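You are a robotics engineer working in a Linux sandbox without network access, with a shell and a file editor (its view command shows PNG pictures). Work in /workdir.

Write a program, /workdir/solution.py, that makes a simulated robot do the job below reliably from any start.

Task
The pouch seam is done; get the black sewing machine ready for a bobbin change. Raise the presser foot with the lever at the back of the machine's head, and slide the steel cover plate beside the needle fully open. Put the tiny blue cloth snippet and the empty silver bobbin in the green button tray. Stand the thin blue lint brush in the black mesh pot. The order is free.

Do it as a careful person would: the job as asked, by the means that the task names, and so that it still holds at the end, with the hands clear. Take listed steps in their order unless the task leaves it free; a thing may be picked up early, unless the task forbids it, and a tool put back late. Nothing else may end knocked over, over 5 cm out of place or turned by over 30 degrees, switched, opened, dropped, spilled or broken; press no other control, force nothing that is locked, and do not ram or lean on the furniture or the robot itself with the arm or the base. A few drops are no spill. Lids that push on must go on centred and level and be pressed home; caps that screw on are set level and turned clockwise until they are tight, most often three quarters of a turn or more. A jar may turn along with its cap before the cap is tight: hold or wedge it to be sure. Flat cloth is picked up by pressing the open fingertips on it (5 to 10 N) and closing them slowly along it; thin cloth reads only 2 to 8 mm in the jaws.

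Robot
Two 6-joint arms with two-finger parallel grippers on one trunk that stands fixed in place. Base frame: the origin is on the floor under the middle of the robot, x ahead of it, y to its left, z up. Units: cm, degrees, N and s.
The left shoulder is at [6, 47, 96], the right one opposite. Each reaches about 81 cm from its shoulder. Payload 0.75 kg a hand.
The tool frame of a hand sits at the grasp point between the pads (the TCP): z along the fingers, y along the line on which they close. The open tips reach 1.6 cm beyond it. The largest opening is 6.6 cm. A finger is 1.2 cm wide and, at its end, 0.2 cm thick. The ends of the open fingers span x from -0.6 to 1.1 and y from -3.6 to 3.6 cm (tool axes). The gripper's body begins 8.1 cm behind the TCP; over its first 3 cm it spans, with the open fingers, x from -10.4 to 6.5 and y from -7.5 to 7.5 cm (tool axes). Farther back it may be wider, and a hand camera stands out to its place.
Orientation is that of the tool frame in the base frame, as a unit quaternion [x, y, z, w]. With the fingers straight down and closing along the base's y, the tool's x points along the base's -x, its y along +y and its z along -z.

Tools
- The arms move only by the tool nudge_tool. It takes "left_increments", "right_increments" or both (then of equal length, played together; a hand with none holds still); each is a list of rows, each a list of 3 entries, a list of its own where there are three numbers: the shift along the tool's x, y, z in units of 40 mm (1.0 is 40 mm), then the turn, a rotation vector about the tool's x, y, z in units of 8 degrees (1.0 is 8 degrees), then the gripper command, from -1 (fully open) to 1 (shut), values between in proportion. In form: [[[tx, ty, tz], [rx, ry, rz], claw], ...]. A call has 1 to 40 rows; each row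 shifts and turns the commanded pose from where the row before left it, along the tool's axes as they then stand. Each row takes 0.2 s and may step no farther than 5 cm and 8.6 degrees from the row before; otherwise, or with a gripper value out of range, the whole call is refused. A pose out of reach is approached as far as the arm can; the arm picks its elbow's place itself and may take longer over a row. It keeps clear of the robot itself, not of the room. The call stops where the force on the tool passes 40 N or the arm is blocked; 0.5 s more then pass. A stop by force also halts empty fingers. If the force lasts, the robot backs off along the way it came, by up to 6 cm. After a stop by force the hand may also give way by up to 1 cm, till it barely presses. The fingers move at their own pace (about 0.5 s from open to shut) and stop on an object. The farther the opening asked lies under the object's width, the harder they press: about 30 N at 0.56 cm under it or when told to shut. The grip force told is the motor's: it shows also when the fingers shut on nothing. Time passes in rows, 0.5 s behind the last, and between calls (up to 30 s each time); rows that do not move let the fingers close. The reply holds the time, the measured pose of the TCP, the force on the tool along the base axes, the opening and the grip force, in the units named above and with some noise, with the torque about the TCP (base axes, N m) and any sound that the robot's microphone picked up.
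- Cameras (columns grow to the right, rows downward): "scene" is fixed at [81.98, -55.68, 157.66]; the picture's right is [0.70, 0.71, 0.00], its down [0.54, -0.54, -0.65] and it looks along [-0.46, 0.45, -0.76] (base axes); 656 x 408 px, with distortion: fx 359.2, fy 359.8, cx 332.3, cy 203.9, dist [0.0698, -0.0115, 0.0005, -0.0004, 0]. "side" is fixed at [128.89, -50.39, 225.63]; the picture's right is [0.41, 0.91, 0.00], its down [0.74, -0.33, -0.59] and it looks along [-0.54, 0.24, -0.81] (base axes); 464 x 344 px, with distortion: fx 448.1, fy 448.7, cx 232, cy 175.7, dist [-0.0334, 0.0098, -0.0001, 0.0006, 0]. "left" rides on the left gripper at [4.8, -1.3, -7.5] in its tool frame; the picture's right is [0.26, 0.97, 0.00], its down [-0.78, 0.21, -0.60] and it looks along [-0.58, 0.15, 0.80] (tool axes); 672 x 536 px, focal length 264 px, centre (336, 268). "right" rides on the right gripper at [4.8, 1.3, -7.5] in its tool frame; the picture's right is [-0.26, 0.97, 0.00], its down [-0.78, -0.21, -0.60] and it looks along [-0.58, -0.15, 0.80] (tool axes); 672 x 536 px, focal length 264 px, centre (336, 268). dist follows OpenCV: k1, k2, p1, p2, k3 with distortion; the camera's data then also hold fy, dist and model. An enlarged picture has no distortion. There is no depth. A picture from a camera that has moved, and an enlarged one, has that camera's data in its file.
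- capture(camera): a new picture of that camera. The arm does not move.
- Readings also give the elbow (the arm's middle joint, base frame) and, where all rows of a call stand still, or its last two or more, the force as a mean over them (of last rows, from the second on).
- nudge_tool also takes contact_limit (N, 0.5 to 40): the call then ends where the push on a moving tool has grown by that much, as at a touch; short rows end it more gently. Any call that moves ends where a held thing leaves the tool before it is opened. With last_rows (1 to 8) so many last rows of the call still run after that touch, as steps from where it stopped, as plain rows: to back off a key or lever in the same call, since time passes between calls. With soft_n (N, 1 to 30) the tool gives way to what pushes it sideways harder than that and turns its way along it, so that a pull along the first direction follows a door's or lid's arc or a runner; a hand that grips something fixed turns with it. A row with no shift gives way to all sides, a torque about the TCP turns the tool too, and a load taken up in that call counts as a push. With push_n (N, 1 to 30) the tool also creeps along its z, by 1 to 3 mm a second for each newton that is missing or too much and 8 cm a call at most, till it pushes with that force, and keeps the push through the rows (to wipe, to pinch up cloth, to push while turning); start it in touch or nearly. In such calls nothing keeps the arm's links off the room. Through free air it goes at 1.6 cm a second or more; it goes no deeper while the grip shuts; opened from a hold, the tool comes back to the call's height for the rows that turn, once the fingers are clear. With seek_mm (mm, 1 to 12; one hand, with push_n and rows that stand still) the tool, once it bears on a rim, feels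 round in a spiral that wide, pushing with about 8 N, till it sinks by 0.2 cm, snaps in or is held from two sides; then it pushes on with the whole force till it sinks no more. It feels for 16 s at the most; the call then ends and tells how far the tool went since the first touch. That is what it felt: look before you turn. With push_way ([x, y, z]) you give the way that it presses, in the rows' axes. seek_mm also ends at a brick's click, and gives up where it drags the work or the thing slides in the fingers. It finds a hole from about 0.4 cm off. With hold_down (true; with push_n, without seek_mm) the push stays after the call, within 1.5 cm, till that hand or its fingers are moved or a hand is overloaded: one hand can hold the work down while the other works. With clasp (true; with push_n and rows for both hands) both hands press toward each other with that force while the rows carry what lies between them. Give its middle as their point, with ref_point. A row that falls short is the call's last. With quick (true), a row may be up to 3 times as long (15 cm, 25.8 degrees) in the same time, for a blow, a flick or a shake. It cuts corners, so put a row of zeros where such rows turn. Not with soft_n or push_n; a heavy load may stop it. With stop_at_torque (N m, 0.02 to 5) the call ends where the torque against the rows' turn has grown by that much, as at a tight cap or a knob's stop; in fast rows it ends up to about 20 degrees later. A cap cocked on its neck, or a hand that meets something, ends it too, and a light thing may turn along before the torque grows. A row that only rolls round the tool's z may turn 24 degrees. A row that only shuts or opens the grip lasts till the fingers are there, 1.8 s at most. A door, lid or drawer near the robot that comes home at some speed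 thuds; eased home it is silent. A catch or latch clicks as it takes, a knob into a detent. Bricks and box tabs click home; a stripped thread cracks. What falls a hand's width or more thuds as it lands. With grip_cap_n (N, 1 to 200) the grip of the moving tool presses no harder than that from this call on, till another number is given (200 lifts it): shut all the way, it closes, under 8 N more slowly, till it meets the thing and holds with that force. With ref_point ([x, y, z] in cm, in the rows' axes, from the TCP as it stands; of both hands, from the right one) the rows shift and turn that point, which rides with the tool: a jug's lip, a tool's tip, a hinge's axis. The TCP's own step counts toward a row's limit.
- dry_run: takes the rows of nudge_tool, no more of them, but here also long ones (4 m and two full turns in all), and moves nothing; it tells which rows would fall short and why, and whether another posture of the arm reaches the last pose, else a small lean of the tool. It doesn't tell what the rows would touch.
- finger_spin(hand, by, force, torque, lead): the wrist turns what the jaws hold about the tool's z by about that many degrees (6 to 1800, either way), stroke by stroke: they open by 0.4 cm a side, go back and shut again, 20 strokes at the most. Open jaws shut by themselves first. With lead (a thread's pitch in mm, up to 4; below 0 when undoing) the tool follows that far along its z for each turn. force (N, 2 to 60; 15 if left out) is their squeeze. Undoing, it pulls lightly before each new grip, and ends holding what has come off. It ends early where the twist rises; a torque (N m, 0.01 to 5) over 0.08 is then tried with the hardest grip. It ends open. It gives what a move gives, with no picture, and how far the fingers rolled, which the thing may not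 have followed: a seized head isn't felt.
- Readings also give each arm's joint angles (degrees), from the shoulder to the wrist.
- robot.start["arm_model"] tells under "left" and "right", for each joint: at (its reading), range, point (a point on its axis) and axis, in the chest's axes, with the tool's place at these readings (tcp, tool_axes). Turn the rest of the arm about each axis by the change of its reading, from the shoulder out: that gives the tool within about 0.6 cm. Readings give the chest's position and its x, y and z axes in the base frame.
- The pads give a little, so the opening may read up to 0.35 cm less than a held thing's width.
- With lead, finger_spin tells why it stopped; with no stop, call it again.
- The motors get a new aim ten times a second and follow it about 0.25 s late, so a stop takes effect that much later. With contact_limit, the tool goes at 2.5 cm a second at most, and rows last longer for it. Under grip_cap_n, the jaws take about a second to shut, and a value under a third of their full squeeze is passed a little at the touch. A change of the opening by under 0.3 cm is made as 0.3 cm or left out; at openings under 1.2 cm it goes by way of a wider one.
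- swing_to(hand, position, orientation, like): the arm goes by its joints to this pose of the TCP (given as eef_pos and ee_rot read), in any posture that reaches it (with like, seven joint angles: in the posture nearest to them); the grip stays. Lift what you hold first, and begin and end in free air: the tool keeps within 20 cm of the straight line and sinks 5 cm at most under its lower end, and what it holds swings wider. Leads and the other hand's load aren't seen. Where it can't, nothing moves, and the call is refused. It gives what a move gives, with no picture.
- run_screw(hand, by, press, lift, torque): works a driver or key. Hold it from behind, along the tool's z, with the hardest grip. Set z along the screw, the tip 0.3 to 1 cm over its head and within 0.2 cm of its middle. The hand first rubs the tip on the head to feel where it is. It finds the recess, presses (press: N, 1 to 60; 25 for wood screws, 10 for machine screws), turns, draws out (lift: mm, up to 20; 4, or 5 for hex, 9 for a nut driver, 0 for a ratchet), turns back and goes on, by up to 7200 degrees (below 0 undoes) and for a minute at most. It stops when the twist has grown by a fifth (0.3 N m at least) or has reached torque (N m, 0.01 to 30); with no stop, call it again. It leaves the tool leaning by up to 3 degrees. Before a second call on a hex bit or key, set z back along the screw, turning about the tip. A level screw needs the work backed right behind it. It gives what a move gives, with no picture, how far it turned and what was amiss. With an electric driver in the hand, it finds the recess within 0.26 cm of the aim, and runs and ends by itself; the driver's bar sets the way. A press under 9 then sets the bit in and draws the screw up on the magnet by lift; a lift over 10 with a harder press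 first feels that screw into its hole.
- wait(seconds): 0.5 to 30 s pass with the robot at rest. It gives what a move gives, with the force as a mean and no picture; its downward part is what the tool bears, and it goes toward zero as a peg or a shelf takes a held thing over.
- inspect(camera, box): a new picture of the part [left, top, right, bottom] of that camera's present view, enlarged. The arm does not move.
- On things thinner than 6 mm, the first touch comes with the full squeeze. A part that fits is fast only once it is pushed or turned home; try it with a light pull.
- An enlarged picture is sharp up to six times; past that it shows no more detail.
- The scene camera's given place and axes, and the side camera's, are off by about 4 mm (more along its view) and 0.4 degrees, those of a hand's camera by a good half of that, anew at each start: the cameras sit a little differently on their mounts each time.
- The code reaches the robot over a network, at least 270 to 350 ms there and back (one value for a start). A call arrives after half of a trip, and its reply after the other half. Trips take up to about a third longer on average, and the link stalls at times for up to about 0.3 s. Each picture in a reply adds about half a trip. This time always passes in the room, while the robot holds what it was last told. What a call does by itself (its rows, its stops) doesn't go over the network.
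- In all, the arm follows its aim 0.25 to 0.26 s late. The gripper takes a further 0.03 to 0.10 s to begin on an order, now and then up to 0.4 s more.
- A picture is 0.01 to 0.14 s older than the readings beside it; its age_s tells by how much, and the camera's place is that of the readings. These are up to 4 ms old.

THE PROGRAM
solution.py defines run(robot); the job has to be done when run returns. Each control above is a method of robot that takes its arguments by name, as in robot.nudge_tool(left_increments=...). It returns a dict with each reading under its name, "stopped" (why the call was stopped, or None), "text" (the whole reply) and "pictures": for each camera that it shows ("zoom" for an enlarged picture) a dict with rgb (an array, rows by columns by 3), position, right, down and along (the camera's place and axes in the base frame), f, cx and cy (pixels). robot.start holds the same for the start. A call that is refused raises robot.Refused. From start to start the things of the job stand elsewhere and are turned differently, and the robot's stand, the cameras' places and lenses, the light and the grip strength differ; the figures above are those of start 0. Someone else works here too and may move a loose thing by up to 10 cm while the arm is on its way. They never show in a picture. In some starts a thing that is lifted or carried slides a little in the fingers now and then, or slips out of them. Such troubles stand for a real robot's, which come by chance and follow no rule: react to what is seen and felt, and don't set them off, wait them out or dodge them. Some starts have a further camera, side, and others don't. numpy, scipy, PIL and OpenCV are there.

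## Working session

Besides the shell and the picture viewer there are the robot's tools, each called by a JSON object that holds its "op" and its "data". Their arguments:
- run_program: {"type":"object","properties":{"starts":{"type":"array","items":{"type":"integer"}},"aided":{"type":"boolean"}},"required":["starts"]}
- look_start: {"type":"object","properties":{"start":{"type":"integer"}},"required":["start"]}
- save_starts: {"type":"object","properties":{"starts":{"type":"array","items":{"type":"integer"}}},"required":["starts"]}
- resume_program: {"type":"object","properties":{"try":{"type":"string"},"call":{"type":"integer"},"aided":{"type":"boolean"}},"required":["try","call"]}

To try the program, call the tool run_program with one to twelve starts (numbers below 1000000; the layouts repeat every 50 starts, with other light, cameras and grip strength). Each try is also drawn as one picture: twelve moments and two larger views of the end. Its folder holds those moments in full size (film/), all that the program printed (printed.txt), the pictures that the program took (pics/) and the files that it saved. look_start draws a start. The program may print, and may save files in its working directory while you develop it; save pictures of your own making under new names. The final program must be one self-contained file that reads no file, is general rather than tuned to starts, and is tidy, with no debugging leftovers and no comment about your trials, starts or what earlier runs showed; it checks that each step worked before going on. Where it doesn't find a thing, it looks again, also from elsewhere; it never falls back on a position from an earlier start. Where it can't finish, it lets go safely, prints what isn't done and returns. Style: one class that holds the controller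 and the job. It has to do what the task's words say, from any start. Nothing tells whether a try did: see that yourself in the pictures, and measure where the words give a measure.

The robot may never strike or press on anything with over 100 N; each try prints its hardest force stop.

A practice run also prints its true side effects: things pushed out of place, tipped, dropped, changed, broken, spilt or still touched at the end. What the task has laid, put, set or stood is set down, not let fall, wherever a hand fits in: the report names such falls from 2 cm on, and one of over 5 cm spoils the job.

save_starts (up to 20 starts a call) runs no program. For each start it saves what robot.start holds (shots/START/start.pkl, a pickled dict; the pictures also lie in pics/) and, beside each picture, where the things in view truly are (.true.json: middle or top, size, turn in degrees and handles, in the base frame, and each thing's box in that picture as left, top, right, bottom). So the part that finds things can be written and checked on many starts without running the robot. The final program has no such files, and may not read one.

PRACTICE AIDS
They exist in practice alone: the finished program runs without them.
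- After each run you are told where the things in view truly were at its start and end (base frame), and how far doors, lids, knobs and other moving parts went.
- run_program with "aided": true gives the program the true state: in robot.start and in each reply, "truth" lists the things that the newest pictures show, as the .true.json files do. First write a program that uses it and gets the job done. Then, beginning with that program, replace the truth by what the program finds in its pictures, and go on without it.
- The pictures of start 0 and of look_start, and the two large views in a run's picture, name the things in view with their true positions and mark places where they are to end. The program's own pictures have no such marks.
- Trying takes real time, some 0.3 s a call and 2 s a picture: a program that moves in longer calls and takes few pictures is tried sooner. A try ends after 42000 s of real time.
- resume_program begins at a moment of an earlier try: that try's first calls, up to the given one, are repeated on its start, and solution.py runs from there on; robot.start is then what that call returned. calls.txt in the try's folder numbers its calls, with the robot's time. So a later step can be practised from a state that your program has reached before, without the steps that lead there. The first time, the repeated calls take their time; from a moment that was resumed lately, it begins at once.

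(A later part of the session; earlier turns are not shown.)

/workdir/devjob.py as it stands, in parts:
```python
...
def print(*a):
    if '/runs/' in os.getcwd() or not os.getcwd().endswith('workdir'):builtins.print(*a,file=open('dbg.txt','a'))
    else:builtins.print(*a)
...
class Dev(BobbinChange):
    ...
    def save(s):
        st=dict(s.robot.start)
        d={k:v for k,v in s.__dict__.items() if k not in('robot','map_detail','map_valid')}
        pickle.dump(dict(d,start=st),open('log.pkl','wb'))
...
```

View /workdir/v/b.png

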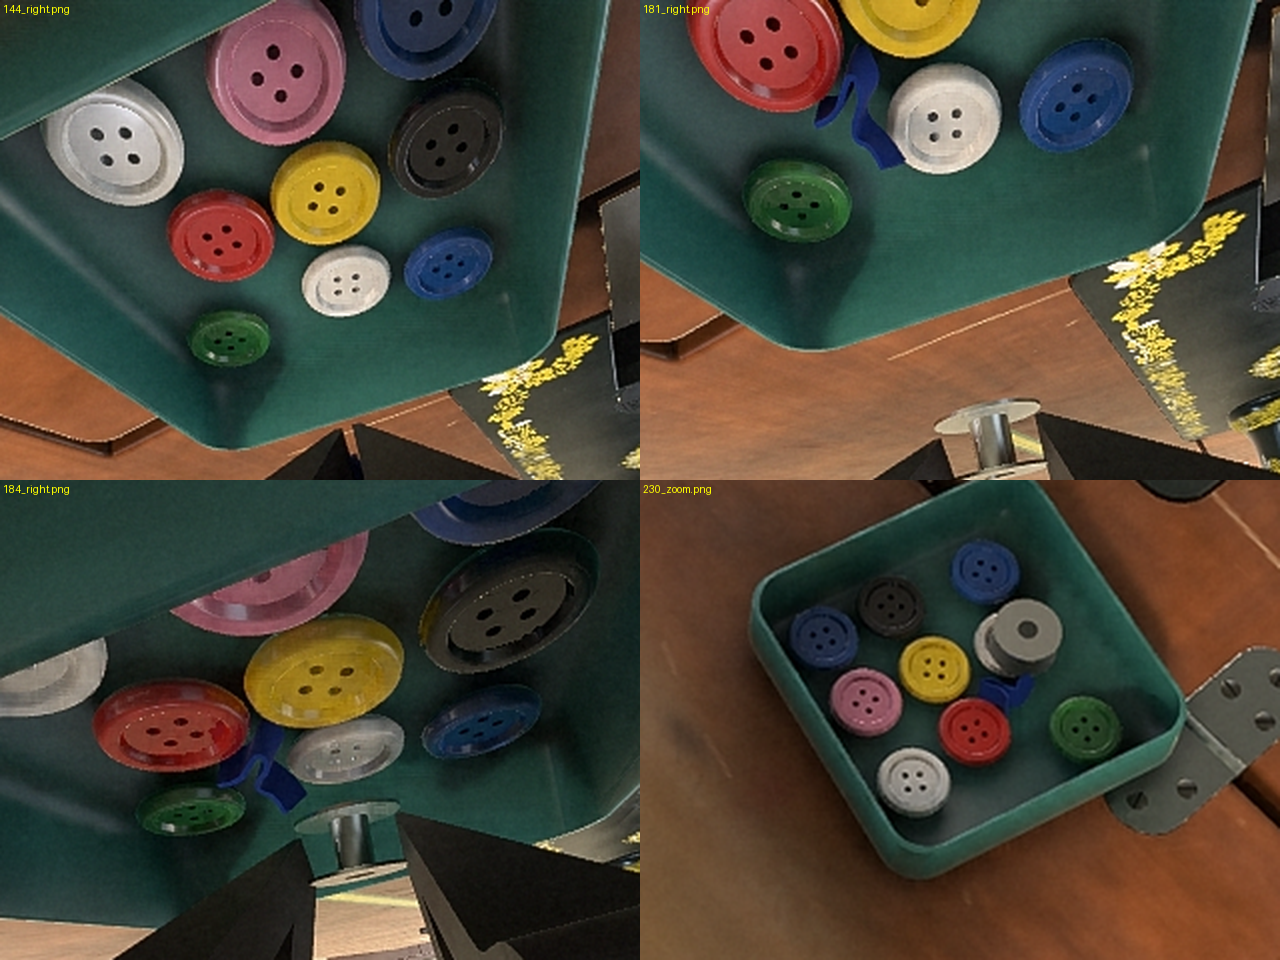

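```bash
cd /workdir && python - <<'E'
from PIL import Image, ImageDraw
import glob,os
fs=[f for f in sorted(glob.glob('runs/048_start417/pics/*.png')) if 195<=int(os.path.basename(f)[:3])<=253]
w,h=336,268
W=Image.new('RGB',(w*5,h*((len(fs)+4)//5)))
for i,f in enumerate(fs):
    im=Image.open(f).convert('RGB').resize((w,h),Image.LANCZOS); ImageDraw.Draw(im).text((3,3),os.path.basename(f),fill='yellow'); W.paste(im,(w*(i%5),h*(i//5)))
W.save('v/b.png');print(W.size)
E
cat runs/048_start417/pics/213_right.json | head -c 900; echo; grep -n "def " solution.py | sed -n 1,200p | awk -F'def ' '{split($1,a,":"); split($2,b,"("); printf "%s:%s ", a[1], b[1]}'
```

```text
(1680, 1072)
{"position": [52.19, -34.57, 103.12], "right": [0.0862, 0.9889, 0.1212], "down": [0.6394, -0.1482, 0.7545], "along": [0.7641, 0.0124, -0.645], "f": 263.6, "cx": 336.0, "cy": 268.0, "age_s": 0.031}
93:__init__ 113:pose 121:turn 129:carry 133:heading 136:shifted 139:between 145:gap 150:pointing 156:make_arm 173:links 183:joints 197:joint_errors 205:small_pose 208:map_offset 212:true_pose 218:motor_joints 223:read_pose 227:where 230:width 235:rows 248:claw 251:send 260:follow 277:ease_off 283:glide 292:settle 302:distance 305:swing 315:jaws 323:stated_pose 327:camera_pose 331:make_view 343:shoot 349:plain_view 356:project 360:shows 364:ground 371:make_grid 379:flatten 388:covered 393:mosaic 419:logs 422:woodiness 426:goldness 430:grain 441:mean 448:match_patches 475:align_roughly 496:align_finely 518:moved 521:misfit 530:locate 549:fit_errors 550:misfit 563:edges 571:outline_fit 584:circle 588:peaks 594:colours 599:ring 604:patches 615:footprint 620:inside 627:frame 630:turned_fit 641:see_machine 649:see_plate 665:see_tray 681:see_pot 689:blueness 695:see_brush 716:on_wood 722:see_snippet 735:behind_pot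 744:flanges 751:see_bobbins 767:see_tipped_bobbin 783:in_tray 799:has_gained 810:in_pot 825:note 832:record 866:hand_points 885:solids 894:clearance 908:strain 924:option 928:best 942:crossing 953:route 955:raised 959:within 970:outline 975:travel 994:stance 997:bearing 1002:park 1013:take_turn 1017:look_closely 1026:hand_view 1031:survey 1050:outlook 1058:view_from 1065:look_at 1071:overview 1077:search 1082:find 1095:has_moved 1110:at_machine 1114:lever_pose 1118:lever_angle 1124:pinch_lever 1131:leave_lever 1136:swing_lever 1147:raise_foot 1163:plate_travel 1175:plate_touch 1186:plate_stroke 1199:press_down 1202:lift_off 1208:draw_plate 1226:open_plate 1247:grip_pose 1253:best_grip 1260:holds 1264:has_lost 1268:lower_to 1274:cloth_point 1278:cloth_miss 1289:pinch_cloth 1302:pick 1331:release 1342:put_back 1350:deliver 1376:tray_spot 1394:tray_stroke 1421:draw_tray 1433:snippet_grip 1443:bobbin_grip 1454:stow 1488:lying 1491:brush_grip 1499:brush_points 1502:pot_spot 1515:standing_holds 1525:standing_grip 1531:free_layouts 1546:turning_grip 1568:brush_stands 1576:stand_brush 1601:strays 1608:attempt 1616:work 1636:run 
```

View /workdir/v/b.png

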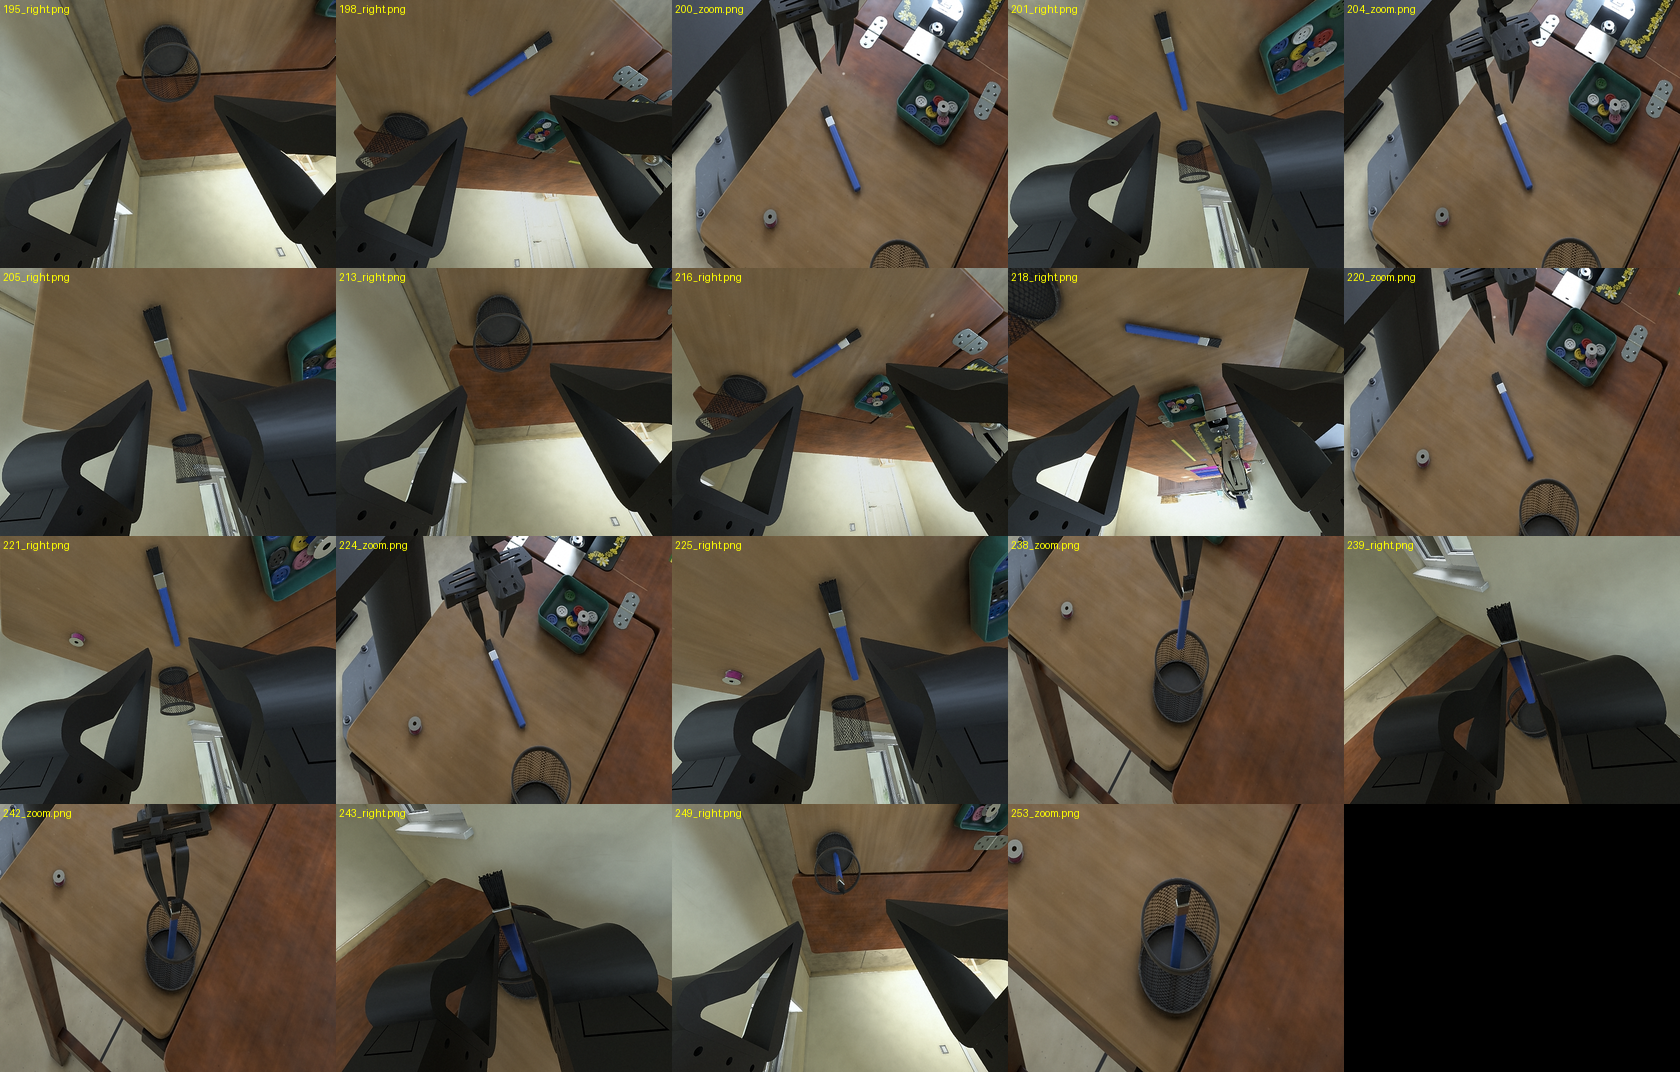

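{"op": "run_program", "data": {"starts": [423,432,438,442,448,471]}}

```text
start 423: the program ran to its end; ended at 490 s after 244 calls; force stops 0; side effects: none; picture: runs/049_start423/film.png
truly, at the start (base frame, cm): presser foot lever middle [34.9, 20.3, 83.9], turned to -0.0 degrees (shut 0.0, open 80.0); slide plate middle [40.0, 15.6, 75.9], slid to 0.0 (shut 0.0, open 5.2); cloth snippet middle [37.2, -2.9, 76.0], its own corners [[37.8, -3.7, 75.8], [37.5, -1.6, 75.8], [36.7, -1.5, 76.0], [36.8, -4.0, 76.2]], 100% lying open; button tray middle [42.8, -4.2, 77.1], turned 90.0 degrees; empty bobbin middle [53.2, -22.0, 76.4], turned 89.0 degrees; lint brush middle [34.9, -14.7, 76.2], turned -75.0 degrees; pen pot middle [56.3, -33.5, 80.7], turned -18.0 degrees; foot pressure screw middle [38.2, 20.4, 95.6], turned to 0.0 degrees (shut -180.0, open 180.0); thread take-up lever middle [40.0, 18.7, 92.0], slid to -0.0 (shut -3.5, open 1.2); thread tension dial middle [38.1, 17.8, 86.1], turned to 0.0 degrees (shut -120.0, open 120.0); needle bar middle [39.6, 20.1, 86.5], slid to 0.77 (shut -0.3, open 2.9); presser foot middle [38.4, 20.0, 81.6], slid to -0.0 (shut 0.0, open 1.0); navy thread spool middle [40.0, 41.8, 96.8], turned 90.0 degrees; button middle [40.1, -7.1, 76.4], turned -53.0 degrees; button middle [40.8, -4.6, 76.4], turned -16.0 degrees; button middle [40.3, -1.2, 76.4], turned 21.0 degrees
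truly, at the end (base frame, cm): presser foot lever middle [33.0, 20.3, 88.2], turned to 80.0 degrees (shut 0.0, open 80.0); slide plate middle [40.0, 10.4, 75.9], slid to 5.2 (shut 0.0, open 5.2); cloth snippet middle [44.6, -4.2, 77.0], its own corners [[45.2, -4.1, 77.3], [45.0, -4.5, 77.3], [44.2, -4.2, 77.6], [44.4, -3.5, 76.8]], 65% lying open; button tray middle [44.6, -4.4, 77.1], turned 93.0 degrees; empty bobbin middle [44.6, -2.4, 77.1], turned 158.0 degrees; lint brush middle [56.9, -33.7, 83.7], turned 46.0 degrees; pen pot middle [56.3, -33.5, 80.7], turned -18.0 degrees; bobbin winder lever middle [36.9, 46.2, 95.4], turned to 0.0 degrees (shut 0.0, open 50.0); pink thread spool middle [29.5, 83.0, 77.9], turned 90.0 degrees; hand wheel middle [40.0, 51.9, 90.3], turned to -0.0 degrees (shut 0.0, open 360.0); pink bobbin middle [28.3, -25.0, 76.4], turned 90.0 degrees; black thread spool middle [27.9, 92.4, 77.9], turned 90.0 degrees; white thread spool middle [32.2, 89.4, 77.9], turned 90.0 degrees; navy thread spool middle [40.0, 41.8, 96.8], turned 90.0 degrees
truly, parts that move: presser foot lever turns from 0 (shut) to 80 (open) degrees: -0 at the start, -0 to 80 on the way, 80 at the end; slide plate slides from 0 (shut) to 52 (open) mm: 0 at the start, 0 to 52 on the way, 52 at the end; foot pressure screw turns from -180 (shut) to 180 (open) degrees: 0 at the start, 0 to 0 on the way, 0 at the end; thread take-up lever slides from -35 (shut) to 12 (open) mm: -0 at the start, -0 to -0 on the way, -0 at the end; thread tension dial turns from -120 (shut) to 120 (open) degrees: 0 at the start, 0 to 0 on the way, 0 at the end; needle bar slides from -3 (shut) to 29 (open) mm: 7.7 at the start, 7.7 to 7.7 on the way, 7.7 at the end; presser foot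 slides from 0 (shut) to 10 (open) mm: -0 at the start, -0 to 8.3 on the way, 8.3 at the end; hand crank turns from 0 (shut) to 360 (open) degrees: -0 at the start, -0 to -0 on the way, -0 at the end
All done.

start 432: the program ran to its end; ended at 560 s after 274 calls; force stops 0; side effects: none; picture: runs/049_start432/film.png
truly, at the start (base frame, cm): presser foot lever middle [34.9, 20.3, 83.9], turned to -0.0 degrees (shut 0.0, open 80.0); slide plate middle [40.0, 15.6, 75.9], slid to 0.0 (shut 0.0, open 5.2); cloth snippet middle [37.2, -2.9, 76.0], its own corners [[37.8, -3.7, 75.8], [37.5, -1.6, 75.8], [36.7, -1.5, 76.0], [36.8, -4.0, 76.2]], 100% lying open; button tray middle [44.2, 1.0, 77.1], turned 74.0 degrees; empty bobbin middle [59.7, -11.5, 76.4], turned -68.0 degrees; lint brush middle [37.9, -19.6, 76.2], turned 42.0 degrees; pen pot middle [55.0, -20.9, 80.7], turned 20.0 degrees; foot pressure screw middle [38.2, 20.4, 95.6], turned to 0.0 degrees (shut -180.0, open 180.0); thread take-up lever middle [40.0, 18.7, 92.0], slid to -0.0 (shut -3.5, open 1.2); needle bar middle [39.6, 20.1, 86.5], slid to 0.77 (shut -0.3, open 2.9); thread tension dial middle [38.1, 17.8, 86.1], turned to 0.0 degrees (shut -120.0, open 120.0); navy thread spool middle [40.0, 41.8, 96.8], turned 90.0 degrees; presser foot middle [38.4, 20.0, 81.6], slid to -0.0 (shut 0.0, open 1.0); bobbin winder lever middle [36.9, 46.2, 95.4], turned to 0.0 degrees (shut 0.0, open 50.0); winder spindle middle [41.2, 45.8, 95.0], turned to 0.0 degrees (shut 0.0, open 360.0); button middle [40.8, -1.0, 76.4], turned -69.0 degrees
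truly, at the end (base frame, cm): presser foot lever middle [33.0, 20.3, 88.2], turned to 80.0 degrees (shut 0.0, open 80.0); slide plate middle [40.0, 10.4, 75.9], slid to 5.2 (shut 0.0, open 5.2); cloth snippet middle [45.5, 0.8, 76.8], its own corners [[45.8, 1.2, 76.8], [45.4, 1.3, 76.4], [44.7, 0.8, 76.3], [45.9, 0.1, 76.6]], 70% lying open; button tray middle [45.5, 0.6, 77.1], turned 78.0 degrees; empty bobbin middle [64.7, -12.5, 76.4], turned -111.0 degrees; lint brush middle [55.0, -19.9, 82.6], turned 96.0 degrees; pen pot middle [55.0, -20.9, 80.7], turned 20.0 degrees; hand crank middle [40.0, 59.8, 95.6], turned to -0.0 degrees (shut 0.0, open 360.0); bobbin winder lever middle [36.9, 46.2, 95.4], turned to 0.0 degrees (shut 0.0, open 50.0); pink thread spool middle [29.5, 83.0, 77.9], turned 90.0 degrees; hand wheel middle [40.0, 51.9, 90.3], turned to -0.0 degrees (shut 0.0, open 360.0); winder spindle middle [41.2, 45.8, 95.0], turned to 0.0 degrees (shut 0.0, open 360.0); pink bobbin middle [34.0, -29.0, 76.4], turned 90.0 degrees; black thread spool middle [27.9, 92.4, 77.9], turned 90.0 degrees; white thread spool middle [32.2, 89.4, 77.9], turned 90.0 degrees; navy thread spool middle [40.0, 41.8, 96.8], turned 90.0 degrees
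truly, parts that move: presser foot lever turns from 0 (shut) to 80 (open) degrees: -0 at the start, -0 to 80 on the way, 80 at the end; slide plate slides from 0 (shut) to 52 (open) mm: 0 at the start, 0 to 52 on the way, 52 at the end; foot pressure screw turns from -180 (shut) to 180 (open) degrees: 0 at the start, 0 to 0 on the way, 0 at the end; thread take-up lever slides from -35 (shut) to 12 (open) mm: -0 at the start, -0 to -0 on the way, -0 at the end; needle bar slides from -3 (shut) to 29 (open) mm: 7.7 at the start, 7.7 to 7.7 on the way, 7.7 at the end; thread tension dial turns from -120 (shut) to 120 (open) degrees: 0 at the start, 0 to 0 on the way, 0 at the end; presser foot slides from 0 (shut) to 10 (open) mm: -0 at the start, -0 to 8.3 on the way, 8.3 at the end; bobbin winder lever turns from 0 (shut) to 50 (open) degrees: 0 at the start, 0 to 0 on the way, 0 at the end
Not done: put the empty bobbin in the tray

start 438: the program ran to its end; ended at 447 s after 217 calls; force stops 0; side effects: none; picture: runs/049_start438/film.png
truly, at the start (base frame, cm): presser foot lever middle [39.9, 15.3, 83.9], turned to -0.0 degrees (shut 0.0, open 80.0); slide plate middle [45.0, 10.6, 75.9], slid to 0.0 (shut 0.0, open 5.2); cloth snippet middle [42.2, -7.9, 76.0], its own corners [[42.8, -8.7, 75.8], [42.5, -6.6, 75.8], [41.7, -6.5, 76.0], [41.8, -9.0, 76.2]], 100% lying open; button tray middle [51.5, -2.3, 77.1], turned -178.0 degrees; empty bobbin middle [65.0, -13.0, 76.4], turned -7.0 degrees; lint brush middle [45.0, -19.9, 76.2], turned 32.0 degrees; pen pot middle [58.3, -30.8, 80.7], turned 100.0 degrees; foot pressure screw middle [43.2, 15.4, 95.6], turned to 0.0 degrees (shut -180.0, open 180.0); thread take-up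 lever middle [45.0, 13.7, 92.0], slid to -0.0 (shut -3.5, open 1.2); thread tension dial middle [43.1, 12.8, 86.1], turned to 0.0 degrees (shut -120.0, open 120.0); needle bar middle [44.6, 15.1, 86.5], slid to 0.77 (shut -0.3, open 2.9); presser foot middle [43.4, 15.0, 81.6], slid to -0.0 (shut 0.0, open 1.0); navy thread spool middle [45.0, 36.8, 96.8], turned 90.0 degrees; bobbin winder lever middle [41.9, 41.2, 95.4], turned to 0.0 degrees (shut 0.0, open 50.0); button middle [49.3, 0.5, 76.4], turned -109.0 degrees; table leaf middle [47.9, -20.1, 74.9], turned to -0.0 degrees (shut 0.0, open 119.0)
truly, at the end (base frame, cm): presser foot lever middle [38.0, 15.3, 88.2], turned to 80.0 degrees (shut 0.0, open 80.0); slide plate middle [45.0, 5.4, 75.9], slid to 5.2 (shut 0.0, open 5.2); cloth snippet middle [52.0, -2.5, 76.9], its own corners [[52.7, -2.3, 77.2], [51.9, -1.9, 76.6], [51.0, -1.9, 76.6], [52.6, -3.2, 76.6]], 88% lying open; button tray middle [51.6, -2.6, 77.1], turned -177.0 degrees; empty bobbin middle [53.7, -1.4, 77.1], turned -29.0 degrees; lint brush middle [59.5, -30.9, 82.6], turned -40.0 degrees; pen pot middle [58.6, -30.4, 80.7], turned 100.0 degrees; hand crank middle [45.0, 54.8, 95.6], turned to -0.0 degrees (shut 0.0, open 360.0); pink bobbin middle [39.0, -32.8, 76.4], turned 90.0 degrees; pink thread spool middle [34.5, 78.0, 77.9], turned 90.0 degrees; black thread spool middle [32.9, 87.4, 77.9], turned 90.0 degrees; white thread spool middle [37.2, 84.4, 77.9], turned 90.0 degrees
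truly, parts that move: presser foot lever turns from 0 (shut) to 80 (open) degrees: -0 at the start, -0 to 80 on the way, 80 at the end; slide plate slides from 0 (shut) to 52 (open) mm: 0 at the start, 0 to 52 on the way, 52 at the end; foot pressure screw turns from -180 (shut) to 180 (open) degrees: 0 at the start, 0 to 0 on the way, 0 at the end; thread take-up lever slides from -35 (shut) to 12 (open) mm: -0 at the start, -0 to -0 on the way, -0 at the end; thread tension dial turns from -120 (shut) to 120 (open) degrees: 0 at the start, 0 to 0 on the way, 0 at the end; needle bar slides from -3 (shut) to 29 (open) mm: 7.7 at the start, 7.7 to 7.7 on the way, 7.7 at the end; presser foot slides from 0 (shut) to 10 (open) mm: -0 at the start, -0 to 8.3 on the way, 8.3 at the end; bobbin winder lever turns from 0 (shut) to 50 (open) degrees: 0 at the start, 0 to 0 on the way, 0 at the end
All done.

start 442: the program ran to its end; ended at 423 s after 201 calls; force stops 0; side effects: none; picture: runs/049_start442/film.png
truly, at the start (base frame, cm): presser foot lever middle [39.9, 25.3, 83.9], turned to -0.0 degrees (shut 0.0, open 80.0); slide plate middle [45.0, 20.6, 75.9], slid to 0.0 (shut 0.0, open 5.2); cloth snippet middle [42.2, 2.1, 76.0], its own corners [[42.8, 1.3, 75.8], [42.5, 3.4, 75.8], [41.7, 3.5, 76.0], [41.8, 1.0, 76.2]], 100% lying open; button tray middle [54.9, -4.8, 77.1], turned 33.0 degrees; empty bobbin middle [61.3, -17.1, 76.4], turned -166.0 degrees; lint brush middle [39.7, -8.4, 76.2], turned 112.0 degrees; pen pot middle [46.9, -25.6, 80.7], turned 59.0 degrees; foot pressure screw middle [43.2, 25.4, 95.6], turned to 0.0 degrees (shut -180.0, open 180.0); thread take-up lever middle [45.0, 23.7, 92.0], slid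 to -0.0 (shut -3.5, open 1.2); thread tension dial middle [43.1, 22.8, 86.1], turned to 0.0 degrees (shut -120.0, open 120.0); needle bar middle [44.6, 25.1, 86.5], slid to 0.77 (shut -0.3, open 2.9); presser foot middle [43.4, 25.0, 81.6], slid to -0.0 (shut 0.0, open 1.0); table leaf middle [47.9, -10.1, 74.9], turned to -0.0 degrees (shut 0.0, open 119.0); button middle [51.0, -4.2, 76.4], turned -110.0 degrees; button middle [52.6, -7.0, 76.4], turned 139.0 degrees; button middle [53.4, -3.3, 76.4], turned -73.0 degrees
truly, at the end (base frame, cm): presser foot lever middle [38.0, 25.3, 88.2], turned to 80.0 degrees (shut 0.0, open 80.0); slide plate middle [45.0, 15.4, 75.9], slid to 5.2 (shut 0.0, open 5.2); cloth snippet middle [57.3, -1.4, 76.7], its own corners [[57.0, -1.0, 77.1], [57.3, -1.0, 76.9], [57.8, -1.7, 77.3], [56.7, -2.0, 76.7]], 70% lying open; button tray middle [54.9, -4.8, 77.1], turned 33.0 degrees; empty bobbin middle [57.3, -4.6, 77.1], turned 169.0 degrees; lint brush middle [47.7, -26.4, 82.7], turned -63.0 degrees; pen pot middle [46.9, -25.6, 80.7], turned 59.0 degrees; hand crank middle [45.0, 64.8, 95.6], turned to -0.0 degrees (shut 0.0, open 360.0); bobbin winder lever middle [41.9, 51.2, 95.4], turned to 0.0 degrees (shut 0.0, open 50.0); hand wheel middle [45.0, 56.9, 90.3], turned to -0.0 degrees (shut 0.0, open 360.0); pink bobbin middle [39.0, -28.5, 76.4], turned 90.0 degrees; winder spindle middle [46.2, 50.8, 95.0], turned to 0.0 degrees (shut 0.0, open 360.0); pink thread spool middle [34.5, 88.0, 77.9], turned 90.0 degrees; navy thread spool middle [45.0, 46.8, 96.8], turned 90.0 degrees
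truly, parts that move: presser foot lever turns from 0 (shut) to 80 (open) degrees: -0 at the start, -0 to 80 on the way, 80 at the end; slide plate slides from 0 (shut) to 52 (open) mm: 0 at the start, 0 to 52 on the way, 52 at the end; foot pressure screw turns from -180 (shut) to 180 (open) degrees: 0 at the start, 0 to 0 on the way, 0 at the end; thread take-up lever slides from -35 (shut) to 12 (open) mm: -0 at the start, -0 to -0 on the way, -0 at the end; thread tension dial turns from -120 (shut) to 120 (open) degrees: 0 at the start, 0 to 0 on the way, 0 at the end; needle bar slides from -3 (shut) to 29 (open) mm: 7.7 at the start, 7.7 to 7.7 on the way, 7.7 at the end; presser foot slides from 0 (shut) to 10 (open) mm: -0 at the start, -0 to 8.3 on the way, 8.3 at the end; table leaf turns from 0 (shut) to 119 (open) degrees: -0 at the start, -0 to -0 on the way, -0 at the end
All done.

start 448: the program ran to its end; ended at 430 s after 216 calls; force stops 0; side effects: none; picture: runs/049_start448/film.png
truly, at the start (base frame, cm): presser foot lever middle [34.9, 20.3, 83.9], turned to -0.0 degrees (shut 0.0, open 80.0); slide plate middle [40.0, 15.6, 75.9], slid to 0.0 (shut 0.0, open 5.2); cloth snippet middle [37.2, -2.9, 76.0], its own corners [[37.8, -3.7, 75.8], [37.5, -1.6, 75.8], [36.7, -1.5, 76.0], [36.8, -4.0, 76.2]], 100% lying open; button tray middle [44.8, -1.3, 77.1], turned 116.0 degrees; empty bobbin middle [59.7, -4.1, 76.4], turned -29.0 degrees; lint brush middle [46.7, -17.9, 76.2], turned -127.0 degrees; pen pot middle [42.2, -32.7, 80.7], turned 13.0 degrees; foot pressure screw middle [38.2, 20.4, 95.6], turned to 0.0 degrees (shut -180.0, open 180.0); thread take-up lever middle [40.0, 18.7, 92.0], slid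 to -0.0 (shut -3.5, open 1.2); thread tension dial middle [38.1, 17.8, 86.1], turned to 0.0 degrees (shut -120.0, open 120.0); needle bar middle [39.6, 20.1, 86.5], slid to 0.77 (shut -0.3, open 2.9); presser foot middle [38.4, 20.0, 81.6], slid to -0.0 (shut 0.0, open 1.0); navy thread spool middle [40.0, 41.8, 96.8], turned 90.0 degrees; button middle [43.7, -5.1, 76.4], turned -27.0 degrees; button middle [43.2, -2.6, 76.4], turned 10.0 degrees; button middle [41.2, 0.3, 76.4], turned 47.0 degrees
truly, at the end (base frame, cm): presser foot lever middle [33.0, 20.3, 88.2], turned to 80.0 degrees (shut 0.0, open 80.0); slide plate middle [40.0, 10.4, 75.9], slid to 5.2 (shut 0.0, open 5.2); cloth snippet middle [46.2, -0.5, 76.9], its own corners [[46.5, -0.2, 76.7], [45.8, 0.1, 76.6], [45.2, -0.5, 76.6], [46.5, -1.3, 76.7]], 79% lying open; button tray middle [46.0, -0.7, 77.1], turned 112.0 degrees; empty bobbin middle [48.1, 0.1, 77.1], turned -35.0 degrees; lint brush middle [42.5, -33.8, 82.6], turned -57.0 degrees; pen pot middle [42.2, -32.7, 80.7], turned 13.0 degrees; hand crank middle [40.0, 59.8, 95.6], turned to -0.0 degrees (shut 0.0, open 360.0); bobbin winder lever middle [36.9, 46.2, 95.4], turned to 0.0 degrees (shut 0.0, open 50.0); hand wheel middle [40.0, 51.9, 90.3], turned to -0.0 degrees (shut 0.0, open 360.0); pink thread spool middle [29.5, 83.0, 77.9], turned 90.0 degrees; pink bobbin middle [34.0, -30.5, 76.4], turned 90.0 degrees; winder spindle middle [41.2, 45.8, 95.0], turned to 0.0 degrees (shut 0.0, open 360.0); navy thread spool middle [40.0, 41.8, 96.8], turned 90.0 degrees; black thread spool middle [27.9, 92.4, 77.9], turned 90.0 degrees; white thread spool middle [32.2, 89.4, 77.9], turned 90.0 degrees
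truly, parts that move: presser foot lever turns from 0 (shut) to 80 (open) degrees: -0 at the start, -0 to 80 on the way, 80 at the end; slide plate slides from 0 (shut) to 52 (open) mm: 0 at the start, 0 to 52 on the way, 52 at the end; foot pressure screw turns from -180 (shut) to 180 (open) degrees: 0 at the start, 0 to 0 on the way, 0 at the end; thread take-up lever slides from -35 (shut) to 12 (open) mm: -0 at the start, -0 to -0 on the way, -0 at the end; thread tension dial turns from -120 (shut) to 120 (open) degrees: 0 at the start, 0 to 0 on the way, 0 at the end; needle bar slides from -3 (shut) to 29 (open) mm: 7.7 at the start, 7.7 to 7.7 on the way, 7.7 at the end; presser foot slides from 0 (shut) to 10 (open) mm: -0 at the start, -0 to 8.3 on the way, 8.3 at the end; table leaf turns from 0 (shut) to 119 (open) degrees: -0 at the start, -0 to -0 on the way, -0 at the end
All done.

start 471: the program ran to its end; ended at 437 s after 207 calls; force stops 0; side effects: none; picture: runs/049_start471/film.png
truly, at the start (base frame, cm): presser foot lever middle [39.9, 15.3, 83.9], turned to -0.0 degrees (shut 0.0, open 80.0); slide plate middle [45.0, 10.6, 75.9], slid to 0.0 (shut 0.0, open 5.2); cloth snippet middle [42.2, -7.9, 76.0], its own corners [[42.8, -8.7, 75.8], [42.5, -6.6, 75.8], [41.7, -6.5, 76.0], [41.8, -9.0, 76.2]], 100% lying open; button tray middle [59.2, -7.7, 77.1], turned -20.0 degrees; empty bobbin middle [54.1, -17.5, 76.4], turned -24.0 degrees; lint brush middle [40.6, -26.5, 76.2], turned 104.0 degrees; pen pot middle [51.3, -34.6, 80.7], turned 155.0 degrees; foot pressure screw middle [43.2, 15.4, 95.6], turned to 0.0 degrees (shut -180.0, open 180.0); thread take-up lever middle [45.0, 13.7, 92.0],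 slid to -0.0 (shut -3.5, open 1.2); thread tension dial middle [43.1, 12.8, 86.1], turned to 0.0 degrees (shut -120.0, open 120.0); needle bar middle [44.6, 15.1, 86.5], slid to 0.77 (shut -0.3, open 2.9); presser foot middle [43.4, 15.0, 81.6], slid to -0.0 (shut 0.0, open 1.0); navy thread spool middle [45.0, 36.8, 96.8], turned 90.0 degrees; bobbin winder lever middle [41.9, 41.2, 95.4], turned to 0.0 degrees (shut 0.0, open 50.0); winder spindle middle [46.2, 40.8, 95.0], turned to 0.0 degrees (shut 0.0, open 360.0); pink bobbin middle [30.7, -30.0, 76.4], turned 90.0 degrees
truly, at the end (base frame, cm): presser foot lever middle [38.0, 15.3, 88.2], turned to 80.0 degrees (shut 0.0, open 80.0); slide plate middle [45.0, 5.5, 75.9], slid to 5.11 (shut 0.0, open 5.2); cloth snippet middle [58.3, -7.2, 77.0], its own corners [[58.9, -6.6, 77.1], [58.0, -7.0, 76.6], [57.2, -7.2, 76.6], [59.2, -7.6, 76.6]], 81% lying open; button tray middle [59.2, -7.7, 77.1], turned -20.0 degrees; empty bobbin middle [61.1, -6.0, 77.1], turned -56.0 degrees; lint brush middle [52.1, -35.0, 83.7], turned -85.0 degrees; pen pot middle [51.3, -34.6, 80.7], turned 155.0 degrees; pink bobbin middle [30.7, -30.0, 76.4], turned 90.0 degrees; hand crank middle [45.0, 54.8, 95.6], turned to -0.0 degrees (shut 0.0, open 360.0); pink thread spool middle [34.5, 78.0, 77.9], turned 90.0 degrees
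truly, parts that move: presser foot lever turns from 0 (shut) to 80 (open) degrees: -0 at the start, -0 to 80 on the way, 80 at the end; slide plate slides from 0 (shut) to 52 (open) mm: 0 at the start, 0 to 52 on the way, 51.1 at the end; foot pressure screw turns from -180 (shut) to 180 (open) degrees: 0 at the start, 0 to 0 on the way, 0 at the end; thread take-up lever slides from -35 (shut) to 12 (open) mm: -0 at the start, -0 to -0 on the way, -0 at the end; thread tension dial turns from -120 (shut) to 120 (open) degrees: 0 at the start, 0 to 0 on the way, 0 at the end; needle bar slides from -3 (shut) to 29 (open) mm: 7.7 at the start, 7.7 to 7.7 on the way, 7.7 at the end; presser foot slides from 0 (shut) to 10 (open) mm: -0 at the start, -0 to 8.3 on the way, 8.3 at the end; bobbin winder lever turns from 0 (shut) to 50 (open) degrees: 0 at the start, 0 to 0 on the way, 0 at the end
All done.
```

```bash
cd /workdir && cat runs/049_start432/calls.txt | awk '$1>=135{printf "%s:%s:%s ", $1,$2,substr($4,1,3)} END{print ""}'; python - <<'E'
from PIL import Image, ImageDraw
import glob,os
fs=[f for f in sorted(glob.glob('runs/049_start432/pics/*.png')) if 165<=int(os.path.basename(f)[:3])]
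print([os.path.basename(f)[:5] for f in fs])
w,h=252,201
W=Image.new('RGB',(w*8,h*((len(fs)+7)//8)))
for i,f in enumerate(fs):
    im=Image.open(f).convert('RGB').resize((w,h),Image.LANCZOS); ImageDraw.Draw(im).text((3,3),os.path.basename(f),fill='yellow'); W.paste(im,(w*(i%8),h*(i//8)))
W.save('v/b.png');print(W.size)
E
```

```text
135:316.9:nud 136:318.1:nud 137:319.2:nud 138:321.0:nud 139:321.4:cap 140:325.3:nud 141:327.3:nud 142:328.6:nud 143:330.3:nud 144:334.8:nud 145:335.1:ins 146:336.2:cap 147:338.9:nud 148:339.2:ins 149:340.3:cap 150:342.2:nud 151:343.7:nud 152:346.7:nud 153:348.4:nud 154:350.0:nud 155:352.4:nud 156:352.9:cap 157:356.3:nud 158:356.7:cap 159:361.6:nud 160:361.9:cap 161:369.7:nud 162:370.0:ins 163:371.3:cap 164:373.6:nud 165:374.8:nud 166:375.1:ins 167:376.4:cap 168:378.4:nud 169:379.7:nud 170:380.9:nud 171:382.1:nud 172:384.0:nud 173:385.6:nud 174:387.2:nud 175:391.8:nud 176:392.9:nud 177:393.2:cap 178:397.8:nud 179:398.2:cap 180:402.0:nud 181:402.3:ins 182:403.5:cap 183:405.5:nud 184:406.9:nud 185:407.3:ins 186:408.4:cap 187:410.2:nud 188:411.3:nud 189:412.5:nud 190:413.6:nud 191:414.8:nud 192:416.1:nud 193:417.7:nud 194:419.4:nud 195:420.7:nud 196:424.0:nud 197:425.0:nud 198:425.4:cap 199:429.5:nud 200:430.6:nud 201:430.9:cap 202:435.5:nud 203:435.9:cap 204:440.5:nud 205:440.8:cap 206:448.4:nud 207:449.5:nud 208:449.8:ins 209:451.1:cap 210:453.5:nud 211:453.9:ins 212:455.1:cap 213:457.3:nud 214:458.6:nud 215:459.8:nud 216:461.9:nud 217:467.1:nud 218:468.3:nud 219:468.7:ins 220:469.7:cap 221:473.4:nud 222:473.7:ins 223:474.7:cap 224:476.6:nud 225:477.8:nud 226:480.1:nud 227:481.6:nud 228:486.7:nud 229:487.0:cap 230:491.6:nud 231:492.6:nud 232:495.3:nud 233:495.6:ins 234:496.2:ins 235:496.8:ins 236:497.4:ins 237:497.9:ins 238:498.5:ins 239:499.0:ins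 240:499.6:ins 241:500.1:ins 242:507.7:nud 243:509.1:nud 244:510.1:nud 245:510.4:cap 246:515.6:nud 247:516.7:nud 248:517.1:cap 249:524.0:nud 250:526.6:nud 251:526.9:ins 252:527.5:ins 253:528.0:ins 254:528.6:ins 255:529.1:ins 256:529.7:ins 257:530.3:ins 258:530.8:ins 259:538.3:nud 260:539.5:nud 261:540.6:nud 262:540.9:cap 263:545.4:nud 264:545.7:cap 265:552.4:nud 266:555.1:nud 267:555.4:ins 268:556.0:ins 269:556.5:ins 270:557.1:ins 271:557.6:ins 272:558.1:ins 273:558.7:ins 274:559.2:ins 
['171_r', '178_z', '179_r', '181_z', '182_r', '190_r', '192_r', '194_r', '196_z', '197_r', '201_z', '202_r', '213_r', '215_r', '217_z', '218_r', '221_z', '222_r', '235_r', '238_r', '241_r', '243_r', '246_z', '247_r', '249_z', '250_r', '258_z', '259_r', '261_z', '262_r', '269_r', '273_z', '274_z', '275_z', '276_z', '277_z', '278_z', '279_z', '280_z', '281_z', '285_r', '289_r', '292_z', '293_z', '294_z', '295_z', '296_z', '297_z', '298_z', '299_z', '303_r', '306_r', '309_z', '310_z', '311_z', '312_z', '313_z', '314_z', '315_z', '316_z']
(2016, 1608)
```

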